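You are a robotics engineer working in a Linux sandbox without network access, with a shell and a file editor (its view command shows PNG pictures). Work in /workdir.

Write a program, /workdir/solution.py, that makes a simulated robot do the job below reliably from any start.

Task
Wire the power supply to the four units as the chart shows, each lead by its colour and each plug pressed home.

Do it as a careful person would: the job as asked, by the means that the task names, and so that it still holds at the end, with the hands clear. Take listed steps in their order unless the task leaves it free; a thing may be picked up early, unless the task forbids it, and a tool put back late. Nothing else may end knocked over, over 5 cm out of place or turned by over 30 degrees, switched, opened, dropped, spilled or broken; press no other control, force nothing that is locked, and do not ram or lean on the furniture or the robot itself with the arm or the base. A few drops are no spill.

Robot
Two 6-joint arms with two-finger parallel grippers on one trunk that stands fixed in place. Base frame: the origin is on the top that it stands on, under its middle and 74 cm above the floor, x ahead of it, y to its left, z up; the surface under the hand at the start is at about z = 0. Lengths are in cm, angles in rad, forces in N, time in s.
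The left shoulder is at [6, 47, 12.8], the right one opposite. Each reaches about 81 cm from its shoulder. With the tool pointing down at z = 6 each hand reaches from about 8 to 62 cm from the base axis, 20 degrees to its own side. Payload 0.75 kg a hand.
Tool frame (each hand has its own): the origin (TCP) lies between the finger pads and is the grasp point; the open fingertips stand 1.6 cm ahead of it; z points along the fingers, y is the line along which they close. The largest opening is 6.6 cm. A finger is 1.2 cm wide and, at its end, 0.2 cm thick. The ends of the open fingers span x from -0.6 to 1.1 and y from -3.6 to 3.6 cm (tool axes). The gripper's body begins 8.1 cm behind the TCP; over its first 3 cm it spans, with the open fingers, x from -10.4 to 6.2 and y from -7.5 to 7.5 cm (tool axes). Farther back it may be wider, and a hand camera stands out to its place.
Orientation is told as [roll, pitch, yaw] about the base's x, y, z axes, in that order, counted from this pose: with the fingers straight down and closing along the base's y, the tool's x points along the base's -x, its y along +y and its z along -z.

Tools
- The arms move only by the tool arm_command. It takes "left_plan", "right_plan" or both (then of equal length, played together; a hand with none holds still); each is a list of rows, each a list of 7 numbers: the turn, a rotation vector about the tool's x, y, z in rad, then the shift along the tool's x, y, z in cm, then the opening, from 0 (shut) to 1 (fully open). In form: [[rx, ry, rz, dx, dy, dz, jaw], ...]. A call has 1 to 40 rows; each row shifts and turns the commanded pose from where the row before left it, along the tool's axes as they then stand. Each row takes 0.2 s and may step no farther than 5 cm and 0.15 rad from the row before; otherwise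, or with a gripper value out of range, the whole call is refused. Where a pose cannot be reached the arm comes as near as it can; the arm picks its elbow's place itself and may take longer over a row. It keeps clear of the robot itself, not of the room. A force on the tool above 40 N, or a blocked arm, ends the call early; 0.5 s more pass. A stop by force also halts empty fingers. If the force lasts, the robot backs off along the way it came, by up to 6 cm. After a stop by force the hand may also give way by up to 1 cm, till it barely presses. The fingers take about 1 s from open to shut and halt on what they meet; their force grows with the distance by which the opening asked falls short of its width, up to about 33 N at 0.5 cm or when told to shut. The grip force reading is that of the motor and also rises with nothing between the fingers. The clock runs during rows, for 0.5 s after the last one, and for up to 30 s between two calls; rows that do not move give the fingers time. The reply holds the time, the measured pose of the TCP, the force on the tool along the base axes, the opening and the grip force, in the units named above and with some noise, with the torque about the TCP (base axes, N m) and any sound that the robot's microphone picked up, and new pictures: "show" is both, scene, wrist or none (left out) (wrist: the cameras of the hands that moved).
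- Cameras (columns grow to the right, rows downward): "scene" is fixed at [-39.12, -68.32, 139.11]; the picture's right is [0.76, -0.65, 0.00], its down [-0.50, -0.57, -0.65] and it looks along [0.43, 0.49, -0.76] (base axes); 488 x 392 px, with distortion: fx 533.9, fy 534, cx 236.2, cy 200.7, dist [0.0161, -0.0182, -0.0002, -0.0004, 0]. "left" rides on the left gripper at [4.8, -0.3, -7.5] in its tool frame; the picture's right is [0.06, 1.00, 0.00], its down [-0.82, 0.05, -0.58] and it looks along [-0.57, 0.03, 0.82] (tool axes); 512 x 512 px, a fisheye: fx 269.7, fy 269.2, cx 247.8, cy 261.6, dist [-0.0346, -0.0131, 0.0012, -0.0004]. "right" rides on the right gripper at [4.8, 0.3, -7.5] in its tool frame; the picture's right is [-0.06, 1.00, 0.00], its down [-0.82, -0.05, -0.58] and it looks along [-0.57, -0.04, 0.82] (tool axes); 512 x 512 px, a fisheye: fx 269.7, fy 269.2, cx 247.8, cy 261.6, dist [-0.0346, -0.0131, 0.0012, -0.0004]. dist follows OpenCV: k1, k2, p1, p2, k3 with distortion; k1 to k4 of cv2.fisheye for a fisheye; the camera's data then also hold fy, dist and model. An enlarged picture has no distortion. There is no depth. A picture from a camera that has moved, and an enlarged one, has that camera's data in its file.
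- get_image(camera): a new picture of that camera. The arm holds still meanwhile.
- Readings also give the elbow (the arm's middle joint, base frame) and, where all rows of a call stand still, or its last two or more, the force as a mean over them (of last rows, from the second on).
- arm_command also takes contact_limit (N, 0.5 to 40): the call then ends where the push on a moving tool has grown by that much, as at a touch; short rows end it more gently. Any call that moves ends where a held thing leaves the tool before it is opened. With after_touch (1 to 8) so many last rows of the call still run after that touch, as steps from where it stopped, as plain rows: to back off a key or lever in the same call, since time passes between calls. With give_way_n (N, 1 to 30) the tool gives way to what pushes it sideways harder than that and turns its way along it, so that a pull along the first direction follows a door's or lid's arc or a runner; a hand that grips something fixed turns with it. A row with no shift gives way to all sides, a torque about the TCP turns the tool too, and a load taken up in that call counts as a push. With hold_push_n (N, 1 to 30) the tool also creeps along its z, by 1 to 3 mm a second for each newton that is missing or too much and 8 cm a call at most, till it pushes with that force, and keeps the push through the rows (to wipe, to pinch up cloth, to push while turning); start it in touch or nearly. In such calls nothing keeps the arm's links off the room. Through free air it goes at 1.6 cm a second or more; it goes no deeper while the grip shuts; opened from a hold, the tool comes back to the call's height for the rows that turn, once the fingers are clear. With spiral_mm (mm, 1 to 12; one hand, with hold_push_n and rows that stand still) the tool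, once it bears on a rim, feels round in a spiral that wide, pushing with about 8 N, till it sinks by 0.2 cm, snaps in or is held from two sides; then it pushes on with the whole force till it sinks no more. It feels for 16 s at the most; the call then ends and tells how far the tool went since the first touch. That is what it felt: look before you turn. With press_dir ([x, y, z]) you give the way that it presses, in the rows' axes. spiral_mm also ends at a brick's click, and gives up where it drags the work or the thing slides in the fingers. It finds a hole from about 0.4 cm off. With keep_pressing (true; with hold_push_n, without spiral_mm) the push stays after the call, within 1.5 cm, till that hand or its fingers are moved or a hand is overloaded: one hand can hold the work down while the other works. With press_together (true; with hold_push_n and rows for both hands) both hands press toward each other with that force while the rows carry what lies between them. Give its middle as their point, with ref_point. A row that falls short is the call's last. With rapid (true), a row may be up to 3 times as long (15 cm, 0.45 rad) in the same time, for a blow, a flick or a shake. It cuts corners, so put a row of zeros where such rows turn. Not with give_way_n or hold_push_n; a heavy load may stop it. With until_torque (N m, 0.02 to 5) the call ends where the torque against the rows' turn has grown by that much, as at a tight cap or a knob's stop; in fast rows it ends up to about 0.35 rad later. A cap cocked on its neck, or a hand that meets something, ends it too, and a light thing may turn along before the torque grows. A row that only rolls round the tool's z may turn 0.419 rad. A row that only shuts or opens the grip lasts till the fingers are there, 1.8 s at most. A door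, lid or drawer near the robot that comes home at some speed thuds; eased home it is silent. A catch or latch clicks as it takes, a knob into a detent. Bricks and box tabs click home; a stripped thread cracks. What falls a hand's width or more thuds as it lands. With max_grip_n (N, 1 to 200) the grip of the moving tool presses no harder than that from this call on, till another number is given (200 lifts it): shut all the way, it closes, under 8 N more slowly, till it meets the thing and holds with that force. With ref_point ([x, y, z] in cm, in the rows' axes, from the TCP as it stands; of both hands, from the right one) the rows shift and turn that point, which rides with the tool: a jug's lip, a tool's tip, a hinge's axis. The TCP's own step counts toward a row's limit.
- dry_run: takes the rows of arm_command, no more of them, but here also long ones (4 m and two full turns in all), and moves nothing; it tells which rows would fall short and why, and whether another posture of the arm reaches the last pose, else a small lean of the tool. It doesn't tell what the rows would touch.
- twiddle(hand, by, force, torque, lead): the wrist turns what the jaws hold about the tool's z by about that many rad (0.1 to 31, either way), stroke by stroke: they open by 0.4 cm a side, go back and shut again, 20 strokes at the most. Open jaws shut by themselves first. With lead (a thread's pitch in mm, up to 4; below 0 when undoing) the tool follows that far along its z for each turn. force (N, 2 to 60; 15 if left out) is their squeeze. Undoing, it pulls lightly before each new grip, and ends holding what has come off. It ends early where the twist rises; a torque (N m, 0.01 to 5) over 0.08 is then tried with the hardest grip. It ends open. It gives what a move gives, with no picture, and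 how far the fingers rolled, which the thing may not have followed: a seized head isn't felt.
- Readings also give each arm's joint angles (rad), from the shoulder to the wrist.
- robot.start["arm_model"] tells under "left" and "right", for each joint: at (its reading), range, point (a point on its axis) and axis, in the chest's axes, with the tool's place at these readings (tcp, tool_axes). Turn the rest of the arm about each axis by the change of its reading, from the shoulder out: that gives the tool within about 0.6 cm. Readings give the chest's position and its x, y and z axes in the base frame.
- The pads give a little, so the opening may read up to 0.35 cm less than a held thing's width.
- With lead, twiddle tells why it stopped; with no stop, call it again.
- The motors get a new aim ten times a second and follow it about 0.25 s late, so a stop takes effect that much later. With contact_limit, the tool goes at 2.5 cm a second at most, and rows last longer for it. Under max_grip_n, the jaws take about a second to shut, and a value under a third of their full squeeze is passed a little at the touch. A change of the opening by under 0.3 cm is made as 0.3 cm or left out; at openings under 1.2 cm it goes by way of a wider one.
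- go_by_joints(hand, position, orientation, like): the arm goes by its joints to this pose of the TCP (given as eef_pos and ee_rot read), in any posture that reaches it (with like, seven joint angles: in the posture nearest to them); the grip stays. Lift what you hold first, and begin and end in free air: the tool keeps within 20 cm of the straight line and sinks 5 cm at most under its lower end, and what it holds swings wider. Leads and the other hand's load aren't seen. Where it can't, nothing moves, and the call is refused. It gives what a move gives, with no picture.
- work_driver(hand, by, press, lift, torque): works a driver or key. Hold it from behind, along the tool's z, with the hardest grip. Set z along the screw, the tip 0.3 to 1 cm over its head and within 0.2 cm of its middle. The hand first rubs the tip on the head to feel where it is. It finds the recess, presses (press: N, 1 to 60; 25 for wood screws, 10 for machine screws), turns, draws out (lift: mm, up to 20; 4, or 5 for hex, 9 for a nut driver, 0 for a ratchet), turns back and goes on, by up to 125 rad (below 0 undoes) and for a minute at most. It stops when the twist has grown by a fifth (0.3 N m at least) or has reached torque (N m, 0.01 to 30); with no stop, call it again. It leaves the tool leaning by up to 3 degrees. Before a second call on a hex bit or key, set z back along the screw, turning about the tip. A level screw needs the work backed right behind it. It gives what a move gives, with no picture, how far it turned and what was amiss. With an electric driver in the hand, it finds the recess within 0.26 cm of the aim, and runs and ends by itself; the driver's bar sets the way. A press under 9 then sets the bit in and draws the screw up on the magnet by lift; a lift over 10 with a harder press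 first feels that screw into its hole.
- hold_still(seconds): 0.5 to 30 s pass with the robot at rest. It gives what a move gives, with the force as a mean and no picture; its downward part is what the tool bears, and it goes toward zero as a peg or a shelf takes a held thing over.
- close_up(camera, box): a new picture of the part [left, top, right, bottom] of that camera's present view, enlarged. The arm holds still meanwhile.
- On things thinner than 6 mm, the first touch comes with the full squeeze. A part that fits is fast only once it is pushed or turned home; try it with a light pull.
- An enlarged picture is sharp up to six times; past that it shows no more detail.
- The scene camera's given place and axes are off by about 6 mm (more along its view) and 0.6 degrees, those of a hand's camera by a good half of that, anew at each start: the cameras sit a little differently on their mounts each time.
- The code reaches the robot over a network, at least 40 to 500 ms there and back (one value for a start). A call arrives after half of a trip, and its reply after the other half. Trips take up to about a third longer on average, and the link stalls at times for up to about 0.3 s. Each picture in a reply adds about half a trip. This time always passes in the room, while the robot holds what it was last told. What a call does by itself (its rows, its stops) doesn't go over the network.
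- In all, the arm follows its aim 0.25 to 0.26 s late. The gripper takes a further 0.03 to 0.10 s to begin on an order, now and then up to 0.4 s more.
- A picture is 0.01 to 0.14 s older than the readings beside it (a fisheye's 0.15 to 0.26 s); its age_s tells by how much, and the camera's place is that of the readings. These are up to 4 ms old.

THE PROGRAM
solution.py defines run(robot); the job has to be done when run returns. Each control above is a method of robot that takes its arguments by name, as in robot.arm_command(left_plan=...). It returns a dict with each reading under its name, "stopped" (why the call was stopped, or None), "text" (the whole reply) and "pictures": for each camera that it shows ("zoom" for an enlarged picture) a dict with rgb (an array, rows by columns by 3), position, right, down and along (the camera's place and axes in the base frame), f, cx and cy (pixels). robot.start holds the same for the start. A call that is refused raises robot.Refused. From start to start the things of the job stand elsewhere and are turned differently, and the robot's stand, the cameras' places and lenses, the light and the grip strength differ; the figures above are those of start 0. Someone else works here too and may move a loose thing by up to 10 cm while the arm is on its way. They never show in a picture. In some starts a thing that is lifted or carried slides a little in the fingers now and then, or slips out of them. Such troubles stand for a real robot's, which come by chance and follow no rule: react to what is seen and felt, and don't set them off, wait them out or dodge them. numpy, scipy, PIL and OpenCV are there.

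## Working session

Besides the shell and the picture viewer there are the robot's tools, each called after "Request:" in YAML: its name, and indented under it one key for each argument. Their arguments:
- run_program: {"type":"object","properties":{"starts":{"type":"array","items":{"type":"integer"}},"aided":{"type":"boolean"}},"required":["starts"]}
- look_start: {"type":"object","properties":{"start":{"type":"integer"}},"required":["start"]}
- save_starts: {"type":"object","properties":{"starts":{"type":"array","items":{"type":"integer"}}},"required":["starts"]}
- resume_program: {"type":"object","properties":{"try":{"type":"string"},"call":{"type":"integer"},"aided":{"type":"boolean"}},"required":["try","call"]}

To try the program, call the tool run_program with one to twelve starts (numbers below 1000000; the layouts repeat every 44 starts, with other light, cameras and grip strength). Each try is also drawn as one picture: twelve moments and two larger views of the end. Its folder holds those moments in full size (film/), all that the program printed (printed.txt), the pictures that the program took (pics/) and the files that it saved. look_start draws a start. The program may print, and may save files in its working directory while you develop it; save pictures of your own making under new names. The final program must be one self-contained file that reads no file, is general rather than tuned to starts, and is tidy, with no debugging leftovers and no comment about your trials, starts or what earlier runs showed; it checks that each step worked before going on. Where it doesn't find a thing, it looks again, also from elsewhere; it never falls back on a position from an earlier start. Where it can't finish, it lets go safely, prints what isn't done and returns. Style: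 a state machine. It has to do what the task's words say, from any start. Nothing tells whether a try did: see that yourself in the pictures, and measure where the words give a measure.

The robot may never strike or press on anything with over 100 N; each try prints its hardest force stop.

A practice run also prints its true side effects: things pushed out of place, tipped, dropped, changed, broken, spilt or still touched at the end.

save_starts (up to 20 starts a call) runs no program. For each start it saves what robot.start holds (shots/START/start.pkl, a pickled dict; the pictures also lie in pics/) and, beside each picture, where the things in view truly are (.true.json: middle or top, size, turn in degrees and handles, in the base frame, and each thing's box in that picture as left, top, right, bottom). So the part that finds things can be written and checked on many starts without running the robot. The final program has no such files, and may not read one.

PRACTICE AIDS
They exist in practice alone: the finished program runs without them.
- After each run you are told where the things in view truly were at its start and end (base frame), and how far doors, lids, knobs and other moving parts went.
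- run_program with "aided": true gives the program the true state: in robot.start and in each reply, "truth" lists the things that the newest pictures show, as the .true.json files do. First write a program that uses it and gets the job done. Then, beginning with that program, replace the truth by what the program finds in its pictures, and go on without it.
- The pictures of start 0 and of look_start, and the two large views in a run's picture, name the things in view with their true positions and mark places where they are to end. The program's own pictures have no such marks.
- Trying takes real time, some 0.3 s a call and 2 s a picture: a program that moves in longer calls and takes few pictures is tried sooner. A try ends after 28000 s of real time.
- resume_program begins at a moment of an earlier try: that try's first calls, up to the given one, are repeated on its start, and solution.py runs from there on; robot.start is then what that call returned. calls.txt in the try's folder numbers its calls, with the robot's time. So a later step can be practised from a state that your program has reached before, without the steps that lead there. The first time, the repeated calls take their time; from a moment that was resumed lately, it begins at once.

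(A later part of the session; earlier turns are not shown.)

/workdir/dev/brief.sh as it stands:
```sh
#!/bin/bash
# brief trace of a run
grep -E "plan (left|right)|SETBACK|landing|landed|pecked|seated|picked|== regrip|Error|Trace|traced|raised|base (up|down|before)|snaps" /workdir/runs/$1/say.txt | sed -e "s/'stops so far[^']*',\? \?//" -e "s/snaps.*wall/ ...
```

Request:
run_program:
  starts: [0,1,3,4,6,7,8,9,10,13,15,16]
  aided: true

```text
start 0: the program ran to its end; ended at 1150 s after 901 calls; force stops 0; side effects: none; picture: runs/022_start0/film.png
truly, at the start (base frame, cm): red lead middle [23.8, -3.0, 0.3]; red plug middle [15.3, 0.2, 0.7], turned 83.0 degrees; red plug middle [14.7, -4.0, 0.7], turned 83.0 degrees; blue lead middle [23.9, 32.6, 0.4]; blue plug middle [15.9, 37.9, 0.7], turned 68.0 degrees; blue plug middle [15.3, 33.8, 0.7], turned 67.0 degrees; yellow lead middle [25.4, 27.7, 0.4]; yellow plug middle [16.4, 27.5, 0.6], turned 105.0 degrees; yellow plug middle [17.3, 23.6, 0.6], turned 103.0 degrees; green lead middle [44.6, -19.1, 0.3]; green plug middle [35.4, -18.9, 0.7], turned 102.0 degrees; green plug middle [36.3, -23.0, 0.7], turned 102.0 degrees; machine base middle [32.8, 13.7, 2.3], turned -90.0 degrees; wiring chart middle [59.2, 21.9, 13.3], turned -89.0 degrees; new temperature probe middle [31.6, -31.8, 2.8], turned -90.0 degrees; probe holder middle [31.6, -31.8, 1.2], turned -90.0 degrees
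truly, at the end (base frame, cm): red lead middle [30.5, 18.0, 12.5]; red plug middle [28.6, 10.4, 6.0], turned -88.0 degrees; red plug middle [37.8, 23.6, 6.0], turned 2.0 degrees; blue lead middle [35.6, 23.3, 8.1]; blue plug middle [37.9, 17.0, 6.0], turned -72.0 degrees; blue plug middle [28.5, 23.6, 6.0], turned 118.0 degrees; yellow lead middle [35.1, 9.2, 8.2]; yellow plug middle [38.0, 10.4, 6.1], turned 124.0 degrees; yellow plug middle [28.6, 3.8, 6.0], turned -73.0 degrees; green lead middle [35.2, 12.1, 7.8]; green plug middle [28.6, 17.0, 6.0], turned -112.0 degrees; green plug middle [38.0, 3.9, 6.0], turned 175.0 degrees; machine base middle [32.8, 13.7, 2.3], turned -90.0 degrees; head cover middle [29.8, -52.0, 6.7], turned -90.0 degrees; new temperature probe middle [31.6, -31.8, 2.8], turned -90.0 degrees; probe holder middle [31.6, -31.8, 1.2], turned -90.0 degrees
PICK: the yellow plug lies too close to something
PICK: the yellow plug lies too close to something
INSERT: the green plug has turned too far in the fingers
PICK: the yellow plug is not where it was
PICK: the yellow plug is not where it was
PICK: the yellow plug is not where it was
PICK: the yellow plug is not where it was
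PICK: the green plug is not where it was
PICK: the blue plug lies too close to something
PICK: the blue plug lies too close to something

start 1: the program ran to its end; ended at 1268 s after 733 calls; force stops 3, the hardest at 53 N; side effects: none; picture: runs/022_start1/film.png
truly, at the start (base frame, cm): red lead middle [42.6, -5.3, 0.3]; red plug middle [33.7, -3.2, 0.7], turned 90.0 degrees; red plug middle [33.7, -7.4, 0.7], turned 90.0 degrees; blue lead middle [16.4, 31.6, 0.8]; blue plug middle [11.5, 31.3, 0.7], turned 63.0 degrees; blue plug middle [9.6, 27.6, 0.7], turned 63.0 degrees; yellow lead middle [29.1, 38.9, 0.3]; yellow plug middle [19.9, 39.0, 0.7], turned 103.0 degrees; yellow plug middle [20.9, 34.9, 0.7], turned 103.0 degrees; green lead middle [35.9, -22.0, 0.3]; green plug middle [28.5, -16.6, 0.7], turned 67.0 degrees; green plug middle [26.9, -20.4, 0.7], turned 67.0 degrees; machine base middle [31.2, 13.8, 2.3], turned -84.0 degrees; wiring chart middle [55.0, 17.6, 13.3], turned -76.0 degrees; new temperature probe middle [34.4, -31.6, 2.8], turned -84.0 degrees; probe holder middle [34.4, -31.6, 1.2], turned -84.0 degrees
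truly, at the end (base frame, cm): red lead middle [31.6, 17.5, 10.8]; red plug middle [35.3, 24.1, 6.0], turned 138.0 degrees; red plug middle [27.4, 10.1, 6.0], turned 124.0 degrees; blue lead middle [22.5, 28.5, 5.2]; blue plug middle [26.0, 23.2, 6.0], turned 144.0 degrees; blue plug middle [28.8, 37.1, 0.7], turned 100.0 degrees; yellow lead middle [28.8, 8.8, 7.9]; yellow plug middle [28.0, 3.5, 6.0], turned -61.0 degrees; yellow plug middle [36.6, 11.0, 6.0], turned 20.0 degrees; green lead middle [32.6, 11.6, 13.4]; green plug middle [37.4, 4.5, 6.0], turned -153.0 degrees; green plug middle [26.7, 16.6, 6.0], turned -78.0 degrees; head cover middle [34.4, -51.9, 6.7], turned -84.0 degrees; new temperature probe middle [34.4, -31.6, 2.8], turned -84.0 degrees; probe holder middle [34.4, -31.6, 1.2], turned -84.0 degrees; steamer head leaflet middle [66.2, -49.0, 13.3], turned -84.0 degrees
PICK: the left arm was stopped
PICK: the left arm was stopped
PICK: the left arm was stopped
PICK: the left arm was stopped
PICK: the left arm was stopped
PICK: the left arm was stopped
RECOVER: the left arm was stopped
RECOVER: the left arm was stopped
RECOVER: the left arm was stopped
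RECOVER: the left arm was stopped
PICK: the left arm was stopped
PINCH_CORD: the left arm was stopped
PINCH_CORD: the left arm was stopped
PINCH_CORD: the left arm was stopped
INSERT: the blue plug has turned too far in the fingers
Not done: socket B has no plug that is seen to be home.

start 3: the program ran to its end; ended at 1291 s after 884 calls; force stops 1, the hardest at 40 N; side effects: none; picture: runs/022_start3/film.png
truly, at the start (base frame, cm): red lead middle [28.4, 6.7, 0.3]; red plug middle [19.4, 7.8, 0.7], turned 96.0 degrees; red plug middle [19.8, 3.6, 0.7], turned 96.0 degrees; blue lead middle [32.3, 46.7, 0.3]; blue plug middle [24.0, 43.0, 0.7], turned 127.0 degrees; blue plug middle [26.5, 39.7, 0.7], turned 127.0 degrees; yellow lead middle [24.5, 26.6, 0.3]; yellow plug middle [15.7, 24.1, 0.7], turned 119.0 degrees; yellow plug middle [17.8, 20.5, 0.7], turned 119.0 degrees; green lead middle [32.6, -8.4, 0.3]; green plug middle [23.6, -6.9, 0.7], turned 94.0 degrees; green plug middle [23.8, -11.1, 0.7], turned 94.0 degrees; machine base middle [37.1, 12.5, 2.3], turned -90.0 degrees; wiring chart middle [60.5, 19.7, 13.3], turned -87.0 degrees; new temperature probe middle [35.3, -33.0, 2.8], turned -90.0 degrees; probe holder middle [35.3, -33.0, 1.2], turned -90.0 degrees
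truly, at the end (base frame, cm): red lead middle [34.1, 19.3, 11.4]; red plug middle [32.1, 11.5, 6.0], turned -72.0 degrees; red plug middle [42.2, 24.2, 6.0], turned 26.0 degrees; blue lead middle [41.4, 24.8, 8.9]; blue plug middle [32.9, 24.7, 6.0], turned 119.0 degrees; blue plug middle [41.8, 17.7, 6.0], turned 78.0 degrees; yellow lead middle [35.3, 10.3, 8.1]; yellow plug middle [31.7, 4.9, 6.0], turned 18.0 degrees; yellow plug middle [41.5, 11.0, 6.0], turned -31.0 degrees; green lead middle [37.8, 13.4, 7.2]; green plug middle [32.4, 18.1, 6.0], turned 19.0 degrees; green plug middle [41.1, 4.4, 6.0], turned -163.0 degrees; head cover middle [33.1, -53.2, 6.7], turned -90.0 degrees; new temperature probe middle [35.3, -33.0, 2.8], turned -90.0 degrees; probe holder middle [35.3, -33.0, 1.2], turned -90.0 degrees; machine base middle [36.4, 14.6, 2.3], turned -93.0 degrees
FIND_PLUGS: the left arm was stopped
REGRIP: the fingers missed the plug in socket C
PICK: the yellow plug lies too close to something
PICK: the yellow plug is not where it was
PICK: the yellow plug is not where it was
PLAN_TUG: the yellow plug is not where it was
CARRY: the left arm was stopped
PICK: the red plug lies too close to something
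PICK: the red plug lies too close to something
PICK: the red plug lies too close to something
CARRY: the yellow plug cannot be seated as it is held

start 4: the program ran to its end; ended at 1064 s after 907 calls; force stops 0; side effects: rack blue b is still touched; rack blue lead is still touched; rack green lead is still touched; picture: runs/022_start4/film.png
truly, at the start (base frame, cm): red lead middle [42.4, -10.6, 0.3]; red plug middle [35.5, -7.6, 0.7], turned 74.0 degrees; red plug middle [34.3, -11.6, 0.7], turned 74.0 degrees; blue lead middle [43.1, 35.3, 0.3]; blue plug middle [36.7, 41.7, 0.7], turned 59.0 degrees; blue plug middle [34.5, 38.2, 0.7], turned 59.0 degrees; yellow lead middle [25.6, 28.7, 0.3]; yellow plug middle [17.0, 25.6, 0.7], turned 123.0 degrees; yellow plug middle [19.3, 22.1, 0.7], turned 123.0 degrees; green lead middle [35.0, -15.2, 0.3]; green plug middle [25.8, -13.2, 0.7], turned 106.0 degrees; green plug middle [27.0, -17.2, 0.7], turned 106.0 degrees; machine base middle [32.9, 11.1, 2.3], turned -92.0 degrees; wiring chart middle [56.0, 6.9, 13.3], turned -92.0 degrees; new temperature probe middle [29.6, -34.3, 2.8], turned -92.0 degrees; probe holder middle [29.6, -34.3, 1.2], turned -92.0 degrees
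truly, at the end (base frame, cm): red lead middle [32.3, 12.9, 11.3]; red plug middle [38.5, 20.8, 6.0], turned -147.0 degrees; red plug middle [28.6, 8.0, 6.0], turned 101.0 degrees; blue lead middle [32.5, 14.3, 8.5]; blue plug middle [38.3, 14.1, 6.0], turned -82.0 degrees; blue plug middle [29.1, 21.1, 6.0], turned 118.0 degrees; yellow lead middle [35.3, 3.8, 7.2]; yellow plug middle [28.3, 1.4, 6.0], turned -26.0 degrees; yellow plug middle [37.9, 7.6, 6.1], turned -96.0 degrees; green lead middle [35.3, 9.6, 11.0]; green plug middle [28.8, 14.5, 6.0], turned 108.0 degrees; green plug middle [37.7, 1.0, 6.0], turned -154.0 degrees; machine base middle [32.9, 11.1, 2.3], turned -92.0 degrees; wiring chart middle [56.0, 6.9, 13.3], turned -92.0 degrees; head cover middle [26.8, -54.4, 6.7], turned -92.0 degrees; new temperature probe middle [29.6, -34.3, 2.8], turned -92.0 degrees
PICK: the blue plug lies too close to something
PICK: the blue plug lies too close to something
PICK: the blue plug lies too close to something
PICK: the blue plug lies too close to something
CARRY: the red plug cannot be seated as it is held

start 6: the program ran to its end; ended at 920 s after 644 calls; force stops 4, the hardest at 49 N; side effects: none; picture: runs/022_start6/film.png
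truly, at the start (base frame, cm): red lead middle [44.5, 1.3, 0.3]; red plug middle [35.9, 0.7, 0.7], turned 115.0 degrees; red plug middle [37.6, -3.1, 0.7], turned 115.0 degrees; blue lead middle [42.0, 45.3, 0.5]; blue plug middle [32.8, 44.7, 0.7], turned 105.0 degrees; blue plug middle [34.1, 40.7, 0.6], turned 109.0 degrees; yellow lead middle [33.7, 44.4, 0.3]; yellow plug middle [24.6, 43.4, 0.7], turned 110.0 degrees; yellow plug middle [26.1, 39.4, 0.7], turned 110.0 degrees; green lead middle [26.6, -8.2, 0.3]; green plug middle [20.0, -1.8, 0.7], turned 59.0 degrees; green plug middle [17.9, -5.4, 0.7], turned 59.0 degrees; head cover middle [33.8, -45.7, 6.7], turned -86.0 degrees; new temperature probe middle [34.6, -25.4, 2.8], turned -86.0 degrees; steamer head leaflet middle [65.7, -44.0, 13.3], turned -86.0 degrees; probe holder middle [34.6, -25.4, 1.2], turned -86.0 degrees
truly, at the end (base frame, cm): red lead middle [36.6, 21.3, 9.2]; red plug middle [37.7, 30.7, 6.0], turned -52.0 degrees; red plug middle [29.3, 17.0, 6.0], turned 81.0 degrees; blue lead middle [33.0, 25.3, 13.7]; blue plug middle [28.4, 30.1, 6.0], turned -64.0 degrees; blue plug middle [38.2, 24.2, 6.0], turned 102.0 degrees; yellow lead middle [30.8, 16.8, 8.0]; yellow plug middle [29.7, 10.4, 6.0], turned -57.0 degrees; yellow plug middle [38.6, 17.6, 6.0], turned 36.0 degrees; green lead middle [35.6, 18.4, 9.4]; green plug middle [39.1, 11.0, 6.0], turned -157.0 degrees; green plug middle [28.8, 23.5, 6.0], turned -175.0 degrees; head cover middle [33.8, -45.7, 6.7], turned -86.0 degrees; new temperature probe middle [34.6, -25.4, 2.8], turned -86.0 degrees; probe holder middle [34.6, -25.4, 1.2], turned -86.0 degrees; machine base middle [33.2, 20.5, 2.3], turned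 -86.0 degrees
PICK: the left arm was stopped
PICK: the blue plug keeps moving away
PICK: the left arm was stopped
PICK: the blue plug keeps moving away
PICK: the left arm was stopped
PICK: the blue plug keeps moving away
RELEASE: the right arm was stopped
PICK: the blue plug lies too close to something

start 7: the program ran to its end; ended at 1213 s after 902 calls; force stops 11, the hardest at 40 N; side effects: rack red lamp is still touched; rack blue lead is still touched; picture: runs/022_start7/film.png
truly, at the start (base frame, cm): red lead middle [43.7, 1.3, 0.3]; red plug middle [35.5, 3.0, 0.7], turned 97.0 degrees; red plug middle [36.0, -1.1, 0.7], turned 97.0 degrees; blue lead middle [41.4, 50.6, 0.3]; blue plug middle [32.8, 53.7, 0.7], turned 83.0 degrees; blue plug middle [32.3, 49.6, 0.7], turned 83.0 degrees; yellow lead middle [21.6, 36.2, 0.3]; yellow plug middle [13.0, 33.7, 0.7], turned 114.0 degrees; yellow plug middle [14.7, 29.9, 0.7], turned 114.0 degrees; green lead middle [35.3, -12.0, 0.3]; green plug middle [26.6, -9.1, 0.7], turned 85.0 degrees; green plug middle [26.2, -13.2, 0.7], turned 85.0 degrees; head cover middle [27.6, -45.7, 6.7], turned -89.0 degrees; steamer head leaflet middle [59.5, -45.2, 13.3], turned -89.0 degrees; new temperature probe middle [29.1, -25.4, 2.8], turned -89.0 degrees; probe holder middle [29.1, -25.4, 1.2], turned -89.0 degrees
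truly, at the end (base frame, cm): red lead middle [32.8, 19.7, 11.0]; red plug middle [23.6, 16.9, 6.1], turned -88.0 degrees; red plug middle [37.5, 25.1, 6.5], turned -51.0 degrees; blue lead middle [34.5, 26.9, 6.3]; blue plug middle [28.9, 28.9, 6.0], turned 87.0 degrees; blue plug middle [34.8, 19.1, 6.0], turned 40.0 degrees; yellow lead middle [15.2, 10.9, 3.7]; yellow plug middle [13.3, 21.8, 0.7], turned -169.0 degrees; yellow plug middle [20.9, 10.8, 6.0], turned -83.0 degrees; green lead middle [17.6, 26.8, 8.1]; green plug middle [26.2, 22.9, 6.3], turned -11.0 degrees; green plug middle [6.7, 25.1, 0.7], turned -48.0 degrees; machine base middle [28.7, 18.1, 2.3], turned -114.0 degrees; wiring chart middle [57.1, 11.5, 13.3], turned -90.0 degrees; head cover middle [27.6, -45.7, 6.7], turned -89.0 degrees; new temperature probe middle [29.1, -25.4, 2.8], turned -89.0 degrees
PICK: the left arm was stopped
PICK: the left arm was stopped
PICK: the left arm was stopped
PICK: the yellow plug lies too close to something
PICK: the yellow plug lies too close to something
CARRY: the left arm has no free way
CARRY: the right arm was stopped
FIND_PLUGS: the left arm was stopped
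FIND_PLUGS: the left arm was stopped
FIND_PLUGS: the left arm was stopped
FIND_PLUGS: the left arm was stopped
FIND_PLUGS: the left arm was stopped
FIND_PLUGS: the left arm was stopped
FIND_PLUGS: the left arm was stopped
FIND_PLUGS: the left arm was stopped
FIND_PLUGS: the left arm was stopped
FIND_PLUGS: the left arm was stopped
PICK: the red plug is not where it was
RELAY: the left arm has no free way
RELAY: the left arm has no free way
RELAY: the left arm has no free way
PICK: the red plug lies too close to something
PICK: the red plug lies too close to something

start 8: the program ran to its end; ended at 1526 s after 903 calls; force stops 4, the hardest at 44 N; side effects: none; picture: runs/022_start8/film.png
truly, at the start (base frame, cm): red lead middle [18.8, -7.0, 0.3]; red plug middle [10.2, -4.1, 0.7], turned 84.0 degrees; red plug middle [9.8, -8.2, 0.7], turned 84.0 degrees; blue lead middle [36.5, 41.9, 0.3]; blue plug middle [29.3, 45.6, 0.7], turned 59.0 degrees; blue plug middle [27.1, 42.1, 0.7], turned 59.0 degrees; yellow lead middle [17.3, 25.0, 0.3]; yellow plug middle [9.2, 29.4, 0.7], turned 75.0 degrees; yellow plug middle [8.2, 25.3, 0.7], turned 75.0 degrees; green lead middle [27.3, -14.0, 0.3]; green plug middle [18.4, -11.6, 0.7], turned 88.0 degrees; green plug middle [18.3, -15.8, 0.7], turned 88.0 degrees; machine base middle [25.7, 13.4, 2.3], turned -84.0 degrees; wiring chart middle [50.2, 20.5, 13.3], turned -78.0 degrees; new temperature probe middle [29.2, -32.0, 2.8], turned -84.0 degrees; probe holder middle [29.2, -32.0, 1.2], turned -84.0 degrees
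truly, at the end (base frame, cm): red lead middle [23.8, 15.3, 10.6]; red plug middle [22.0, 9.7, 6.0], turned 58.0 degrees; red plug middle [29.7, 23.8, 6.0], turned 45.0 degrees; blue lead middle [23.9, 19.0, 9.9]; blue plug middle [30.5, 17.3, 6.0], turned 151.0 degrees; blue plug middle [20.4, 22.8, 6.0], turned 98.0 degrees; yellow lead middle [23.8, 4.9, 9.3]; yellow plug middle [29.6, 10.2, 5.6], turned -117.0 degrees; yellow plug middle [22.7, 3.1, 6.0], turned 47.0 degrees; green lead middle [24.8, 8.0, 8.9]; green plug middle [21.2, 16.2, 6.0], turned -39.0 degrees; green plug middle [32.0, 4.1, 6.0], turned 78.0 degrees; machine base middle [25.7, 13.4, 2.3], turned -83.0 degrees; wiring chart middle [50.2, 20.5, 13.3], turned -78.0 degrees; head cover middle [29.4, -52.3, 6.7], turned -84.0 degrees; new temperature probe middle [29.2, -32.0, 2.8], turned -84.0 degrees
PICK: the left arm was stopped
PICK: the left arm was stopped
PICK: the left arm was stopped
PICK: the left arm was stopped
PICK: the left arm was stopped
PICK: the left arm was stopped
PINCH_CORD: the left arm was stopped
PICK: the left arm was stopped
PINCH_CORD: the left arm was stopped
INSERT: the red plug has turned too far in the fingers
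PICK: the red plug lies too close to something
PINCH_CORD: the left arm was stopped
PINCH_CORD: the left arm was stopped
PINCH_CORD: the left arm was stopped
PICK: the yellow plug lies too close to something
PICK: the yellow plug lies too close to something

start 9: the program ran to its end; ended at 916 s after 913 calls; force stops 0; side effects: rack blue pump is still touched; rack blue lead is still touched; picture: runs/022_start9/film.png
truly, at the start (base frame, cm): red lead middle [44.3, -6.6, 0.3]; red plug middle [37.9, -3.4, 0.7], turned 81.0 degrees; red plug middle [37.2, -7.5, 0.7], turned 81.0 degrees; blue lead middle [37.0, 47.6, 0.3]; blue plug middle [28.0, 49.1, 0.7], turned 94.0 degrees; blue plug middle [28.3, 44.9, 0.7], turned 94.0 degrees; yellow lead middle [40.4, 37.9, 0.3]; yellow plug middle [31.5, 39.9, 0.7], turned 90.0 degrees; yellow plug middle [31.5, 35.7, 0.7], turned 90.0 degrees; green lead middle [23.7, -8.0, 0.3]; green plug middle [14.8, -10.2, 0.7], turned 117.0 degrees; green plug middle [16.7, -13.9, 0.7], turned 117.0 degrees; head cover middle [28.7, -51.2, 6.7], turned -94.0 degrees; steamer head leaflet middle [60.5, -53.5, 13.3], turned -94.0 degrees; new temperature probe middle [32.0, -31.1, 2.8], turned -94.0 degrees; probe holder middle [32.0, -31.1, 1.2], turned -94.0 degrees
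truly, at the end (base frame, cm): red lead middle [40.8, 16.2, 10.0]; red plug middle [42.4, 23.7, 6.0], turned -7.0 degrees; red plug middle [32.1, 11.2, 6.0], turned 170.0 degrees; blue lead middle [37.3, 19.4, 14.1]; blue plug middle [41.9, 17.2, 6.0], turned -59.0 degrees; blue plug middle [32.9, 24.3, 6.0], turned 111.0 degrees; yellow lead middle [39.4, 5.1, 7.8]; yellow plug middle [41.4, 10.5, 6.0], turned -178.0 degrees; yellow plug middle [31.6, 4.6, 6.0], turned -66.0 degrees; green lead middle [35.5, 10.4, 8.5]; green plug middle [32.5, 17.7, 6.0], turned 133.0 degrees; green plug middle [41.0, 4.0, 6.0], turned -142.0 degrees; machine base middle [36.5, 14.2, 2.3], turned -94.0 degrees; head cover middle [28.7, -51.2, 6.7], turned -94.0 degrees; wiring chart middle [60.3, 10.3, 13.3], turned -102.0 degrees; new temperature probe middle [32.0, -31.1, 2.8], turned -94.0 degrees

start 10: the program ran to its end; ended at 1378 s after 901 calls; force stops 0; side effects: rack green brush is still touched; rack red lead is still touched; rack yellow lead is still touched; picture: runs/022_start10/film.png
truly, at the start (base frame, cm): red lead middle [23.8, -0.8, 0.3]; red plug middle [14.8, 1.7, 0.7], turned 110.0 degrees; red plug middle [16.2, -2.3, 0.7], turned 110.0 degrees; blue lead middle [25.4, 39.8, 0.3]; blue plug middle [16.4, 38.2, 0.7], turned 113.0 degrees; blue plug middle [18.0, 34.4, 0.7], turned 113.0 degrees; yellow lead middle [38.6, 38.2, 0.3]; yellow plug middle [29.9, 35.7, 0.7], turned 120.0 degrees; yellow plug middle [32.0, 32.0, 0.7], turned 120.0 degrees; green lead middle [31.1, -16.8, 0.3]; green plug middle [24.7, -10.3, 0.7], turned 58.0 degrees; green plug middle [22.4, -13.8, 0.7], turned 58.0 degrees; machine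 base middle [33.9, 13.8, 2.3], turned -90.0 degrees; wiring chart middle [58.4, 11.7, 13.3], turned -86.0 degrees; new temperature probe middle [32.1, -31.7, 2.8], turned -90.0 degrees; probe holder middle [32.1, -31.7, 1.2], turned -90.0 degrees
truly, at the end (base frame, cm): red lead middle [31.2, 18.3, 7.4]; red plug middle [29.5, 10.2, 6.0], turned -64.0 degrees; red plug middle [38.7, 23.4, 6.0], turned -41.0 degrees; blue lead middle [33.7, 18.4, 13.9]; blue plug middle [38.8, 16.9, 6.0], turned -59.0 degrees; blue plug middle [29.3, 23.3, 6.0], turned 119.0 degrees; yellow lead middle [30.9, 8.5, 11.0]; yellow plug middle [29.6, 3.5, 6.0], turned -68.0 degrees; yellow plug middle [38.8, 10.2, 6.0], turned 11.0 degrees; green lead middle [34.9, 11.8, 10.6]; green plug middle [39.0, 3.7, 6.0], turned -152.0 degrees; green plug middle [29.3, 16.7, 6.0], turned -116.0 degrees; machine base middle [33.6, 13.5, 2.3], turned -89.0 degrees; wiring chart middle [58.4, 11.7, 13.3], turned -86.0 degrees
PICK: the yellow plug lies too close to something
FIND_PLUGS: no loose green plug is to be seen
FIND_PLUGS: no loose green plug is to be seen
FIND_PLUGS: no loose green plug is to be seen
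FIND_PLUGS: no loose green plug is to be seen
PICK: the green plug is not where it was
RECOVER: the left arm was stopped
PICK: the green plug lies too close to something
INSERT: the green plug has turned too far in the fingers

start 13: the program ran to its end; ended at 1245 s after 902 calls; force stops 0; side effects: none; picture: runs/022_start13/film.png
truly, at the start (base frame, cm): red lead middle [41.5, -7.6, 0.3]; red plug middle [32.6, -9.6, 0.7], turned 116.0 degrees; red plug middle [34.4, -13.4, 0.7], turned 116.0 degrees; blue lead middle [51.9, 36.5, 0.3]; blue plug middle [42.8, 36.2, 0.7], turned 106.0 degrees; blue plug middle [43.9, 32.1, 0.7], turned 106.0 degrees; yellow lead middle [37.9, 25.7, 0.3]; yellow plug middle [32.3, 33.0, 0.7], turned 51.0 degrees; yellow plug middle [29.7, 29.7, 0.7], turned 51.0 degrees; green lead middle [38.5, -26.4, 0.3]; green plug middle [30.8, -21.4, 0.7], turned 70.0 degrees; green plug middle [29.3, -25.3, 0.7], turned 70.0 degrees; machine base middle [38.7, 7.4, 2.3], turned -96.0 degrees; wiring chart middle [62.5, -1.1, 13.3], turned -100.0 degrees; new temperature probe middle [32.4, -37.6, 2.8], turned -96.0 degrees; probe holder middle [32.4, -37.6, 1.2], turned -96.0 degrees
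truly, at the end (base frame, cm): red lead middle [41.5, -7.6, 0.3]; red plug middle [32.6, -9.6, 0.7], turned 116.0 degrees; red plug middle [34.4, -13.4, 0.7], turned 116.0 degrees; blue lead middle [41.3, 14.9, 14.1]; blue plug middle [35.6, 17.7, 6.0], turned 111.0 degrees; blue plug middle [44.2, 10.2, 6.0], turned 87.0 degrees; yellow lead middle [39.0, -0.5, 13.6]; yellow plug middle [33.5, -1.9, 6.0], turned -29.0 degrees; yellow plug middle [43.5, 3.6, 6.0], turned 14.0 degrees; green lead middle [41.7, 5.7, 8.6]; green plug middle [42.9, -2.9, 6.0], turned 76.0 degrees; green plug middle [34.9, 11.2, 6.0], turned 149.0 degrees; machine base middle [38.7, 7.4, 2.3], turned -96.0 degrees; wiring chart middle [62.5, -1.1, 13.3], turned -100.0 degrees; new temperature probe middle [32.4, -37.6, 2.8], turned -96.0 degrees; head cover middle [28.3, -57.5, 6.7], turned -96.0 degrees
PICK: the red plug keeps moving away
PICK: the red plug keeps moving away
PICK: the red plug keeps moving away
CHECK_CORD: the red cord is caught behind a foot of the base
CHECK_CORD: the red cord is caught behind a foot of the base
CHECK_CORD: the red cord is caught behind a foot of the base
CHECK_CORD: the red cord is caught behind a foot of the base
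CHECK_CORD: the red cord is caught behind a foot of the base
PICK: the green plug lies too close to something
RECOVER: the right arm was stopped
RECOVER: the right arm was stopped
RECOVER: the right arm was stopped
RECOVER: the right arm was stopped
RECOVER: the right arm was stopped
RECOVER: the right arm was stopped
RECOVER: the right arm was stopped
RECOVER: the right arm was stopped
RECOVER: the right arm was stopped
RECOVER: the right arm was stopped
PICK: the green plug lies too close to something
CHECK_CORD: the red cord is caught behind a foot of the base
CHECK_CORD: the red cord is caught behind a foot of the base
CHECK_CORD: the red cord is caught behind a foot of the base
CHECK_CORD: the red cord is caught behind a foot of the base
CHECK_CORD: the red cord is caught behind a foot of the base
CHECK_CORD: the red cord is caught behind a foot of the base
CHECK_CORD: the red cord is caught behind a foot of the base
CHECK_CORD: the red cord is caught behind a foot of the base
REGRIP: the plug in socket C is not to be seen
REGRIP: the plug in socket C is not to be seen
REGRIP: the plug in socket C is not to be seen

start 15: the program ran to its end; ended at 910 s after 646 calls; force stops 0; side effects: none; picture: runs/022_start15/film.png
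truly, at the start (base frame, cm): red lead middle [37.4, -15.4, 0.3]; red plug middle [31.6, -8.4, 0.7], turned 53.0 degrees; red plug middle [29.0, -11.8, 0.7], turned 53.0 degrees; blue lead middle [46.5, 44.8, 0.3]; blue plug middle [37.4, 43.8, 0.7], turned 110.0 degrees; blue plug middle [38.8, 39.9, 0.7], turned 110.0 degrees; yellow lead middle [41.3, 29.2, 0.3]; yellow plug middle [32.9, 32.7, 0.7], turned 81.0 degrees; yellow plug middle [32.2, 28.6, 0.7], turned 81.0 degrees; green lead middle [27.4, -15.7, 0.3]; green plug middle [18.6, -12.8, 0.7], turned 90.0 degrees; green plug middle [18.6, -16.9, 0.7], turned 90.0 degrees; machine base middle [34.9, 10.4, 2.3], turned -95.0 degrees; wiring chart middle [59.6, 0.1, 13.3], turned -95.0 degrees; new temperature probe middle [29.7, -34.8, 2.8], turned -95.0 degrees; probe holder middle [29.7, -34.8, 1.2], turned -95.0 degrees
truly, at the end (base frame, cm): red lead middle [33.5, 15.5, 7.8]; red plug middle [30.5, 7.5, 6.0], turned 77.0 degrees; red plug middle [40.9, 19.9, 6.0], turned 7.0 degrees; blue lead middle [37.4, 17.5, 7.8]; blue plug middle [40.3, 13.3, 6.0], turned -62.0 degrees; blue plug middle [31.5, 20.7, 6.0], turned 114.0 degrees; yellow lead middle [35.6, 3.2, 13.5]; yellow plug middle [29.9, 0.9, 6.0], turned -47.0 degrees; yellow plug middle [39.7, 6.7, 6.0], turned -3.0 degrees; green lead middle [36.7, 8.4, 13.3]; green plug middle [31.0, 14.0, 6.0], turned 102.0 degrees; green plug middle [39.3, 0.2, 6.0], turned -153.0 degrees; head cover middle [26.1, -54.8, 6.7], turned -95.0 degrees; new temperature probe middle [29.7, -34.8, 2.8], turned -95.0 degrees; probe holder middle [29.7, -34.8, 1.2], turned -95.0 degrees; steamer head leaflet middle [57.8, -57.7, 13.3], turned -95.0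 degrees
REGRIP: the fingers missed the plug in socket BRUSH
REGRIP: the fingers missed the plug in socket BRUSH
Not done: socket BRUSH has no plug that is seen to be home.

start 16: the program ran to its end; ended at 1090 s after 815 calls; force stops 1, the hardest at 40 N; side effects: none; picture: runs/022_start16/film.png
truly, at the start (base frame, cm): red lead middle [44.5, -14.4, 0.3]; red plug middle [36.7, -9.5, 0.7], turned 71.0 degrees; red plug middle [35.4, -13.5, 0.7], turned 71.0 degrees; blue lead middle [40.1, 38.1, 0.3]; blue plug middle [32.2, 42.6, 0.7], turned 74.0 degrees; blue plug middle [31.0, 38.7, 0.7], turned 73.0 degrees; yellow lead middle [46.0, 33.3, 0.6]; yellow plug middle [38.6, 28.5, 0.6], turned -63.0 degrees; yellow plug middle [40.2, 27.2, 0.7], turned -38.0 degrees; green lead middle [46.6, -23.3, 0.3]; green plug middle [42.9, -14.7, 0.7], turned 60.0 degrees; green plug middle [40.8, -18.3, 0.7], turned 60.0 degrees; machine base middle [38.5, 11.0, 2.3], turned -96.0 degrees; wiring chart middle [61.0, -5.4, 13.3], turned -97.0 degrees; new temperature probe middle [32.1, -34.0, 2.8], turned -96.0 degrees; probe holder middle [32.1, -34.0, 1.2], turned -96.0 degrees
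truly, at the end (base frame, cm): red lead middle [41.2, 12.7, 10.7]; red plug middle [33.9, 8.2, 6.0], turned 142.0 degrees; red plug middle [44.7, 20.3, 6.0], turned 19.0 degrees; blue lead middle [38.4, 14.6, 11.3]; blue plug middle [35.4, 21.3, 6.0], turned 128.0 degrees; blue plug middle [44.0, 13.8, 6.0], turned 95.0 degrees; yellow lead middle [37.1, 5.5, 9.2]; yellow plug middle [43.3, 7.2, 6.0], turned -97.0 degrees; yellow plug middle [33.2, 1.6, 6.1], turned 39.0 degrees; green lead middle [42.1, 9.2, 9.3]; green plug middle [34.7, 14.8, 6.0], turned 137.0 degrees; green plug middle [42.6, 0.7, 6.0], turned -159.0 degrees; head cover middle [27.9, -53.9, 6.7], turned -96.0 degrees; new temperature probe middle [32.1, -34.0, 2.8], turned -96.0 degrees; probe holder middle [32.1, -34.0, 1.2], turned -96.0 degrees; steamer head leaflet middle [59.6, -57.6, 13.3], turned -96.0 degrees
INSERT: the left arm was stopped
PICK: the green plug lies too close to something
PICK: the green plug lies too close to something
INSERT: the right arm was stopped
RECOVER: the right arm was stopped
RECOVER: the right arm was stopped
RECOVER: the right arm was stopped
PRESS: the left arm was stopped
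```

```bash
cd /workdir && for s in 0 1 3 4 6 7 8 9 10 13 15 16; do echo -n "$s: "; tail -1 runs/022_start$s/say.txt | sed -e 's/.*\(wall.*\)/\1/'; done; dev/brief.sh 022_start15 230
```

```text
0: wall 4444
1: wall 4103
3: wall 5038
4: wall 4418
6: wall 3239
7: wall 4736
8: wall 4840
9: wall 4033
10: wall 4313
13: wall 3981
15: wall 3466
16: wall 4105
[34] plan left 52 cost 6.2 yellow [33.41 32.57  0.55] HEATER  
[45]   picked 1.12 [0.01 0.02 1.5 ] ax[0.84 0.   0.54] s0.97
[50]   landing [17.37 11.72  0.64] ax[-0.77  0.64  0.  ] s0.00
[51]    landed [([34.9, 10.4, 2.3], -95.0, 0)] TRUE [29.9, 0.7, 9.6] y-50 t2 [18.1, 8.3, 1.2] y35 t62
[63]   pecked 0.46
[76]   seated HEATER [30.36  0.82  5.93] ax[ 0.    0.02 -1.  ] s0.97 gap -0.01 dist 24 TRUE [29.9, 0.9, 6.0] y-47 t0 [18.2, 8.1, 1.1] y29 t69
[80] plan left 52 cost 2.7 yellow [18.67  8.12  1.21] C  
[94]   picked 1.14 [-0.14 -0.16  0.77] ax[0.82 0.   0.57] s0.97
[106]   pecked 0.40
[119]   seated C [40.36  6.5   6.04] ax[ 0.    0.08 -1.  ] s0.97 gap 0.10 dist 24 TRUE [29.9, 0.9, 6.0] y-47 t1 [39.8, 6.7, 6.0] y0 t1
[123] plan left 58 cost 7.6 blue [39.56 39.72  0.41] PUMP  
[134]   picked 1.14 [0.06 0.07 1.21] ax[ 0.89 -0.    0.46] s0.97
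[138]   landing [43.02 33.61  0.64] ax[0.64 0.77 0.  ] s0.00
[139]    landed [([34.9, 10.4, 2.3], -95.0, 0)] TRUE [42.7, 35.0, 1.6] y-3 t51 [31.9, 20.9, 9.9] y123 t1
[150]   pecked 0.49
[161]   seated PUMP [32.18 20.67  6.07] ax[-0.09 -0.05 -0.99] s0.97 gap 0.14 dist 24 TRUE [42.9, 34.6, 1.1] y-10 t65 [31.6, 20.7, 6.0] y117 t3
[165] plan left 52 cost 2.6 blue [43.54 34.46  0.96] B  
[176]   picked 1.17 [0.18 0.04 1.18] ax[0.78 0.   0.63] s0.97
[189]   pecked 0.40
[201]   seated B [40.94 13.2   6.03] ax[-0.02 -0.01 -1.  ] s0.97 gap 0.08 dist 16 TRUE [40.3, 13.3, 6.0] y-62 t2 [31.5, 20.7, 6.0] y116 t1
[206] plan right 52 cost 9.7 green [ 19.01 -16.93   0.69] D  
[217]   picked 1.12 [ 0.01 -0.06  1.49] ax[ 0.85 -0.    0.53] s0.96
[221]   landing [25.03 -8.47  0.64] ax[-0.87 -0.5   0.  ] s0.00
[222]    landed [([34.9, 10.4, 2.3], -95.0, 0)] TRUE [24.3, -4.4, 1.6] y146 t48 [39.1, 0.4, 10.6] y-153 t1
[235]   pecked 0.51
[247]   seated D [39.61  0.14  5.89] ax[-0.01 -0.11 -0.99] s0.97 gap -0.05 dist 24 TRUE [25.3, -3.9, 1.8] y151 t42 [39.3, 0.2, 6.0] y-151 t0
[251] plan right 58 cost 4.2 green [25.69 -3.94  1.82] BRUSH  
[262]   picked 1.17 [ 0.12 -0.1   1.17] ax[0.89 0.01 0.46] s0.97
[273]   pecked 0.49
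[286]   seated BRUSH [31.61 13.91  5.92] ax[-0.06  0.04 -1.  ] s0.97 gap -0.03 dist 25 TRUE [31.0, 14.1, 6.0] y100 t2 [39.3, 0.1, 6.0] y-151 t0
[291] plan right 52 cost 9.3 red [31.94 -8.58  0.66] LAMP  
[302]   picked 1.14 [0.09 0.03 1.15] ax[ 0.81 -0.    0.58] s0.97
[306]   landing [27.98 -9.39  0.64] ax[-0.17 -0.98  0.  ] s0.00
[307]    landed [([34.9, 10.4, 2.3], -95.0, 0)] TRUE [30.5, 7.7, 10.4] y90 t1 [29.9, -5.2, 1.8] y138 t40
[317]   pecked 0.42
[328]   seated LAMP [31.07  7.33  5.97] ax[-0.11  0.   -0.99] s0.97 gap 0.04 dist 16 TRUE [30.4, 7.5, 6.0] y90 t0 [30.0, -4.9, 1.7] y128 t44
[332] plan right -70 cost 27.7 red [30.37 -5.08  1.69] [13.55 11.98  0.64]  
[343]   picked 1.17 [-0.36 -0.08  1.43] ax[-0.95 -0.    0.32] s0.96
[354] plan left 64 cost 4.7 red [21.97  8.47  0.74] A  
[365]   picked 1.17 [ 0.16 -0.01  1.21] ax[ 0.92 -0.    0.39] s0.96
[378]   pecked 0.49
[390]   seated A [41.49 19.6   5.97] ax[ 0.    0.07 -1.  ] s0.94 gap 0.03 dist 25 TRUE [30.4, 7.5, 6.0] y89 t1 [40.9, 19.9, 6.0] y8 t0
[392]   seated A [41.51 19.6   5.96] ax[ 0.    0.07 -1.  ] s0.94 gap 0.01 dist 25 TRUE [30.4, 7.5, 6.0] y89 t1 [40.9, 19.9, 6.0] y8 t0
[394]   seated PUMP [32.11 20.43  6.01] ax[ 0.03  0.04 -1.  ] s0.97 gap 0.07 dist 26 TRUE [40.3, 13.3, 6.0] y-62 t0 [31.5, 20.6, 6.0] y114 t0
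[396]   seated B None dist 30 TRUE [40.3, 13.3, 6.0] y-62 t0 [31.5, 20.6, 6.0] y114 t0
[399]   seated B [41.04 13.11  5.85] ax[-0.08  0.05 -1.  ] s0.97 gap -0.08 dist 25 TRUE [40.3, 13.3, 6.0] y-62 t0 [31.5, 20.6, 6.0] y114 t0
[402]   seated BRUSH [31.66 13.94  5.88] ax[-0.08  0.05 -1.  ] s0.83 gap -0.06 dist 25 TRUE [31.0, 14.0, 6.0] y100 t1 [39.3, 0.2, 6.0] y-152 t0
[404]   seated LAMP [30.7   7.75  6.11] ax[ 0.21 -0.24 -0.95] s0.82 gap 0.24 dist 27 TRUE [30.4, 7.5, 6.0] y89 t1 [40.9, 19.9, 6.0] y8 t0
[404] == regrip red t=642 wall=2333
[407]   seated LAMP [30.96  7.46  5.99] ax[-0.02 -0.   -1.  ] s0.87 gap 0.05 dist 17 TRUE [30.4, 7.5, 6.0] y89 t1 [40.9, 19.9, 6.0] y8 t0
[410]   seated LAMP [30.93  7.5   5.93] ax[ 0.01 -0.01 -1.  ] s0.91 gap -0.01 dist 14 TRUE [30.4, 7.5, 6.0] y89 t1 [40.9, 19.9, 6.0] y8 t0
[415]   seated LAMP [31.06  7.42  6.  ] ax[-0.1   0.02 -0.99] s0.88 gap 0.07 dist 11 TRUE [30.5, 7.5, 6.0] y88 t3 [40.9, 19.9, 6.0] y8 t0
[432]   seated LAMP [30.98  7.3   6.03] ax[-0.06  0.04 -1.  ] s0.74 gap 0.09 dist 17 TRUE [30.5, 7.4, 6.0] y78 t2 [40.9, 19.9, 6.0] y7 t0
[434]   seated HEATER [30.44  0.76  6.05] ax[-0.08  0.04 -1.  ] s0.97 gap 0.11 dist 19 TRUE [29.9, 0.9, 6.0] y-47 t1 [39.7, 6.7, 6.0] y-3 t2
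[436]   seated C [40.26  6.55  6.01] ax[ 0.02  0.01 -1.  ] s0.97 gap 0.06 dist 24 TRUE [29.9, 0.9, 6.0] y-47 t1 [39.7, 6.7, 6.0] y-3 t2
[438]   seated D [39.87 -0.07  5.89] ax[-0.12  0.06 -0.99] s0.96 gap -0.04 dist 26 TRUE [31.0, 14.0, 6.0] y101 t1 [39.3, 0.2, 6.0] y-152 t0
[440]   seated LAMP [31.    7.29  6.02] ax[-0.07  0.05 -1.  ] s0.74 gap 0.08 dist 17 TRUE [30.5, 7.4, 6.0] y78 t2 [40.9, 19.9, 6.0] y7 t0
[442]   seated BRUSH [31.55 13.95  6.03] ax[-0.03  0.01 -1.  ] s0.78 gap 0.09 dist 17 TRUE [31.0, 14.0, 6.0] y101 t1 [39.3, 0.2, 6.0] y-152 t0
[444]   seated HEATER [30.47  0.74  6.03] ax[-0.1   0.06 -0.99] s0.97 gap 0.09 dist 19 TRUE [29.9, 0.9, 6.0] y-47 t1 [39.7, 6.7, 6.0] y-3 t2
[447]   seated PUMP [32.09 20.57  5.99] ax[-0.02 -0.01 -1.  ] s0.97 gap 0.05 dist 24 TRUE [40.3, 13.3, 6.0] y-61 t1 [31.5, 20.6, 6.0] y114 t1
[449]   seated B [40.23 13.25  5.96] ax[ 0.49  0.01 -0.87] s0.89 gap 0.19 dist 29 TRUE [40.3, 13.3, 6.0] y-61 t1 [31.5, 20.6, 6.0] y114 t1
[449] == regrip blue t=688 wall=2582
[452]   seated B [40.82 13.13  5.91] ax[ 0.06  0.03 -1.  ] s0.97 gap -0.03 dist 18 TRUE [40.3, 13.3, 6.0] y-61 t1 [31.5, 20.6, 6.0] y114 t1
[455]   seated B [40.9  13.25  6.05] ax[-0.03 -0.04 -1.  ] s0.97 gap 0.10 dist 13 TRUE [40.3, 13.3, 6.0] y-61 t1 [31.5, 20.6, 6.0] y114 t1
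[460]   seated B [40.84 13.22  6.04] ax[ 0.02 -0.01 -1.  ] s0.96 gap 0.10 dist 10 TRUE [40.3, 13.3, 6.0] y-61 t2 [31.5, 20.6, 6.0] y114 t1
[478]   seated A [41.43 19.69  5.91] ax[ 0.04  0.05 -1.  ] s0.97 gap -0.03 dist 24 TRUE [30.5, 7.5, 6.0] y78 t1 [40.9, 19.9, 6.0] y7 t0
[480]   seated B [40.84 13.    5.87] ax[ 0.02  0.15 -0.99] s0.81 gap -0.06 dist 29 TRUE [40.4, 13.2, 6.0] y-62 t3 [31.5, 20.6, 6.0] y113 t0
[483]   seated C [40.18  6.55  6.1 ] ax[ 0.07  0.07 -1.  ] s0.97 gap 0.16 dist 25 TRUE [29.9, 0.9, 6.0] y-47 t1 [39.7, 6.7, 6.0] y-3 t2
[485]   seated D [39.64 -0.02  6.  ] ax[ 0.03  0.07 -1.  ] s0.97 gap 0.06 dist 29 TRUE [31.0, 14.0, 6.0] y101 t1 [39.3, 0.2, 6.0] y-152 t0
[488]   seated B [40.9  13.08  5.91] ax[-0.02  0.08 -1.  ] s0.82 gap -0.03 dist 24 TRUE [40.4, 13.2, 6.0] y-62 t3 [31.5, 20.6, 6.0] y113 t0
[491]   seated A [41.45 19.73  6.  ] ax[ 0.02  0.03 -1.  ] s0.97 gap 0.06 dist 24 TRUE [30.5, 7.5, 6.0] y78 t1 [40.9, 19.9, 6.0] y7 t0
[493]   seated PUMP [32.65 20.92  6.01] ax[-0.38 -0.27 -0.89] s0.91 gap 0.22 dist 29 TRUE [40.4, 13.2, 6.0] y-62 t3 [31.5, 20.6, 6.0] y113 t0
[493] == regrip blue t=741 wall=2853
[496]   seated PUMP [32.12 20.57  6.05] ax[ 0.02  0.03 -1.  ] s0.97 gap 0.10 dist 17 TRUE [40.4, 13.2, 6.0] y-62 t3 [31.5, 20.6, 6.0] y113 t0
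[499]   seated PUMP [32.03 20.47  5.94] ax[ 0.07  0.11 -0.99] s0.97 gap 0.01 dist 14 TRUE [40.4, 13.2, 6.0] y-62 t3 [31.5, 20.6, 6.0] y113 t0
[504]   seated PUMP [31.96 20.53  6.  ] ax[ 0.08  0.07 -0.99] s0.97 gap 0.06 dist 10 TRUE [40.4, 13.2, 6.0] y-62 t3 [31.4, 20.6, 6.0] y113 t3
[521]   seated PUMP [32.03 20.47  5.95] ax[ 0.06  0.09 -0.99] s0.97 gap 0.01 dist 17 TRUE [40.4, 13.3, 6.0] y-62 t2 [31.5, 20.6, 6.0] y114 t0
[523]   seated BRUSH [31.66 14.13  6.57] ax[-0.05 -0.11 -0.99] s0.77 gap 0.64 dist 22 TRUE [31.0, 14.0, 6.0] y101 t1 [39.3, 0.2, 6.0] y-152 t0
[523] == regrip green t=774 wall=3058
[526]   seated BRUSH [30.73 14.29  6.9 ] ax[ 0.59 -0.14 -0.8 ] s0.83 gap 1.23 dist 17 TRUE [31.0, 14.0, 6.0] y101 t1 [39.3, 0.2, 6.0] y-152 t0
[529]   seated BRUSH [30.63 14.31  6.8 ] ax[ 0.65 -0.18 -0.74] s0.85 gap 1.21 dist 15 TRUE [31.0, 14.0, 6.0] y101 t1 [39.3, 0.2, 6.0] y-152 t0
[534]   seated BRUSH [31.05 14.14  6.56] ax[ 0.32 -0.09 -0.94] s0.81 gap 0.69 dist 12 TRUE [31.0, 14.0, 6.0] y101 t1 [39.3, 0.2, 6.0] y-152 t0
[537] !! SETBACK regrip the fingers missed the plug in socket BRUSH []
[542]   seated BRUSH [30.71 14.28  6.91] ax[ 0.6  -0.14 -0.79] s0.83 gap 1.25 dist 18 TRUE [31.0, 14.0, 6.0] y101 t1 [39.3, 0.2, 6.0] y-152 t0
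[542] == regrip green t=799 wall=3107
[545]   seated BRUSH [30.76 14.3   6.88] ax[ 0.56 -0.15 -0.82] s0.86 gap 1.18 dist 17 TRUE [31.0, 14.0, 6.0] y101 t1 [39.3, 0.2, 6.0] y-152 t0
[548]   seated BRUSH [31.14 14.15  6.54] ax[ 0.25 -0.07 -0.96] s0.85 gap 0.64 dist 15 TRUE [31.0, 14.0, 6.0] y101 t1 [39.3, 0.2, 6.0] y-152 t0
[553]   seated BRUSH [31.12 14.1   6.36] ax[ 0.25 -0.07 -0.97] s0.84 gap 0.45 dist 11 TRUE [31.0, 14.0, 6.0] y101 t1 [39.3, 0.2, 6.0] y-152 t0
[556] !! SETBACK regrip the fingers missed the plug in socket BRUSH []
[561]   seated BRUSH [30.71 14.3   6.87] ax[ 0.58 -0.14 -0.8 ] s0.87 gap 1.19 dist 17 TRUE [31.0, 14.0, 6.0] y101 t2 [39.3, 0.2, 6.0] y-152 t0
[561] == regrip green t=818 wall=3163
[564]   seated BRUSH [30.71 14.31  6.88] ax[ 0.58 -0.15 -0.8 ] s0.87 gap 1.21 dist 17 TRUE [31.0, 14.0, 6.0] y101 t2 [39.3, 0.2, 6.0] y-152 t0
[567]   seated BRUSH [30.59 14.34  6.83] ax[ 0.66 -0.18 -0.73] s0.84 gap 1.26 dist 15 TRUE [31.0, 14.0, 6.0] y101 t2 [39.3, 0.2, 6.0] y-152 t0
[572]   seated BRUSH [31.45 14.04  6.04] ax[ 0.    0.01 -1.  ] s0.79 gap 0.09 dist 12 TRUE [31.0, 14.0, 6.0] y101 t2 [39.3, 0.2, 6.0] y-152 t0
[588]   seated BRUSH [30.72 14.3   6.91] ax[ 0.57 -0.14 -0.81] s0.86 gap 1.22 dist 17 TRUE [31.0, 14.0, 6.0] y101 t2 [39.3, 0.2, 6.0] y-153 t0
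[588] == regrip green t=848 wall=3281
[591]   seated BRUSH [30.68 14.32  6.91] ax[ 0.61 -0.16 -0.78] s0.84 gap 1.26 dist 17 TRUE [31.0, 14.0, 6.0] y101 t2 [39.3, 0.2, 6.0] y-153 t0
[594]   seated BRUSH [30.6  14.34  6.84] ax[ 0.66 -0.18 -0.73] s0.85 gap 1.27 dist 15 TRUE [31.0, 14.0, 6.0] y101 t2 [39.3, 0.2, 6.0] y-153 t0
[599]   seated BRUSH [31.47 14.03  6.03] ax[-0.02  0.01 -1.  ] s0.77 gap 0.08 dist 12 TRUE [31.0, 14.0, 6.0] y101 t2 [39.3, 0.2, 6.0] y-153 t0
[616]   seated BRUSH [31.08 14.14  6.69] ax[ 0.27 -0.08 -0.96] s0.86 gap 0.80 dist 17 TRUE [31.0, 14.0, 6.0] y102 t2 [39.3, 0.2, 6.0] y-153 t0
[618]   seated LAMP [31.07  7.37  5.93] ax[-0.13  0.1  -0.99] s0.71 gap 0.01 dist 19 TRUE [30.5, 7.5, 6.0] y77 t1 [40.9, 19.9, 6.0] y7 t1
[621]   seated HEATER [30.44  0.94  5.98] ax[-0.07  0.01 -1.  ] s0.97 gap 0.03 dist 25 TRUE [29.9, 0.9, 6.0] y-47 t1 [39.7, 6.7, 6.0] y-3 t2
[623]   seated C [40.32  6.69  5.98] ax[-0.04  0.02 -1.  ] s0.97 gap 0.03 dist 31 TRUE [29.9, 0.9, 6.0] y-47 t1 [39.7, 6.7, 6.0] y-3 t2
[626]   seated D [39.76  0.17  5.86] ax[-0.07 -0.   -1.  ] s0.97 gap -0.08 dist 25 TRUE [31.0, 14.0, 6.0] y102 t2 [39.3, 0.2, 6.0] y-153 t0
[629]   seated HEATER [30.39  0.99  6.03] ax[-0.05 -0.01 -1.  ] s0.97 gap 0.09 dist 24 TRUE [29.9, 0.9, 6.0] y-47 t1 [39.7, 6.7, 6.0] y-3 t2
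[631]   seated LAMP [30.99  7.56  6.01] ax[-0.06 -0.02 -1.  ] s0.86 gap 0.07 dist 26 TRUE [30.5, 7.5, 6.0] y77 t1 [40.9, 19.9, 6.0] y7 t1
[633]   seated BRUSH [31.23 13.78  6.88] ax[ 0.22  0.21 -0.95] s0.86 gap 1.00 dist 28 TRUE [31.0, 14.0, 6.0] y102 t2 [39.3, 0.2, 6.0] y-153 t0
[636]   seated D [39.85  0.16  5.86] ax[-0.1 -0.  -1. ] s0.97 gap -0.08 dist 25 TRUE [31.0, 14.0, 6.0] y102 t2 [39.3, 0.2, 6.0] y-153 t0
[638]   seated C [40.29  6.72  6.  ] ax[-0. -0. -1.] s0.96 gap 0.06 dist 26 TRUE [29.9, 0.9, 6.0] y-47 t1 [39.7, 6.7, 6.0] y-3 t2
[640]   seated B [40.94 13.33  5.91] ax[-0.07 -0.03 -1.  ] s0.97 gap -0.03 dist 29 TRUE [40.3, 13.3, 6.0] y-62 t1 [31.5, 20.7, 6.0] y114 t1
[643]   seated PUMP [32.07 20.72  6.03] ax[ 0.01 -0.   -1.  ] s0.97 gap 0.08 dist 25 TRUE [40.3, 13.3, 6.0] y-62 t1 [31.5, 20.7, 6.0] y114 t1
[645]   seated A [41.48 19.91  5.98] ax[-0.01  0.   -1.  ] s0.66 gap 0.03 dist 31 TRUE [30.5, 7.5, 6.0] y77 t1 [40.9, 19.9, 6.0] y7 t1
[646] wall 3466
```

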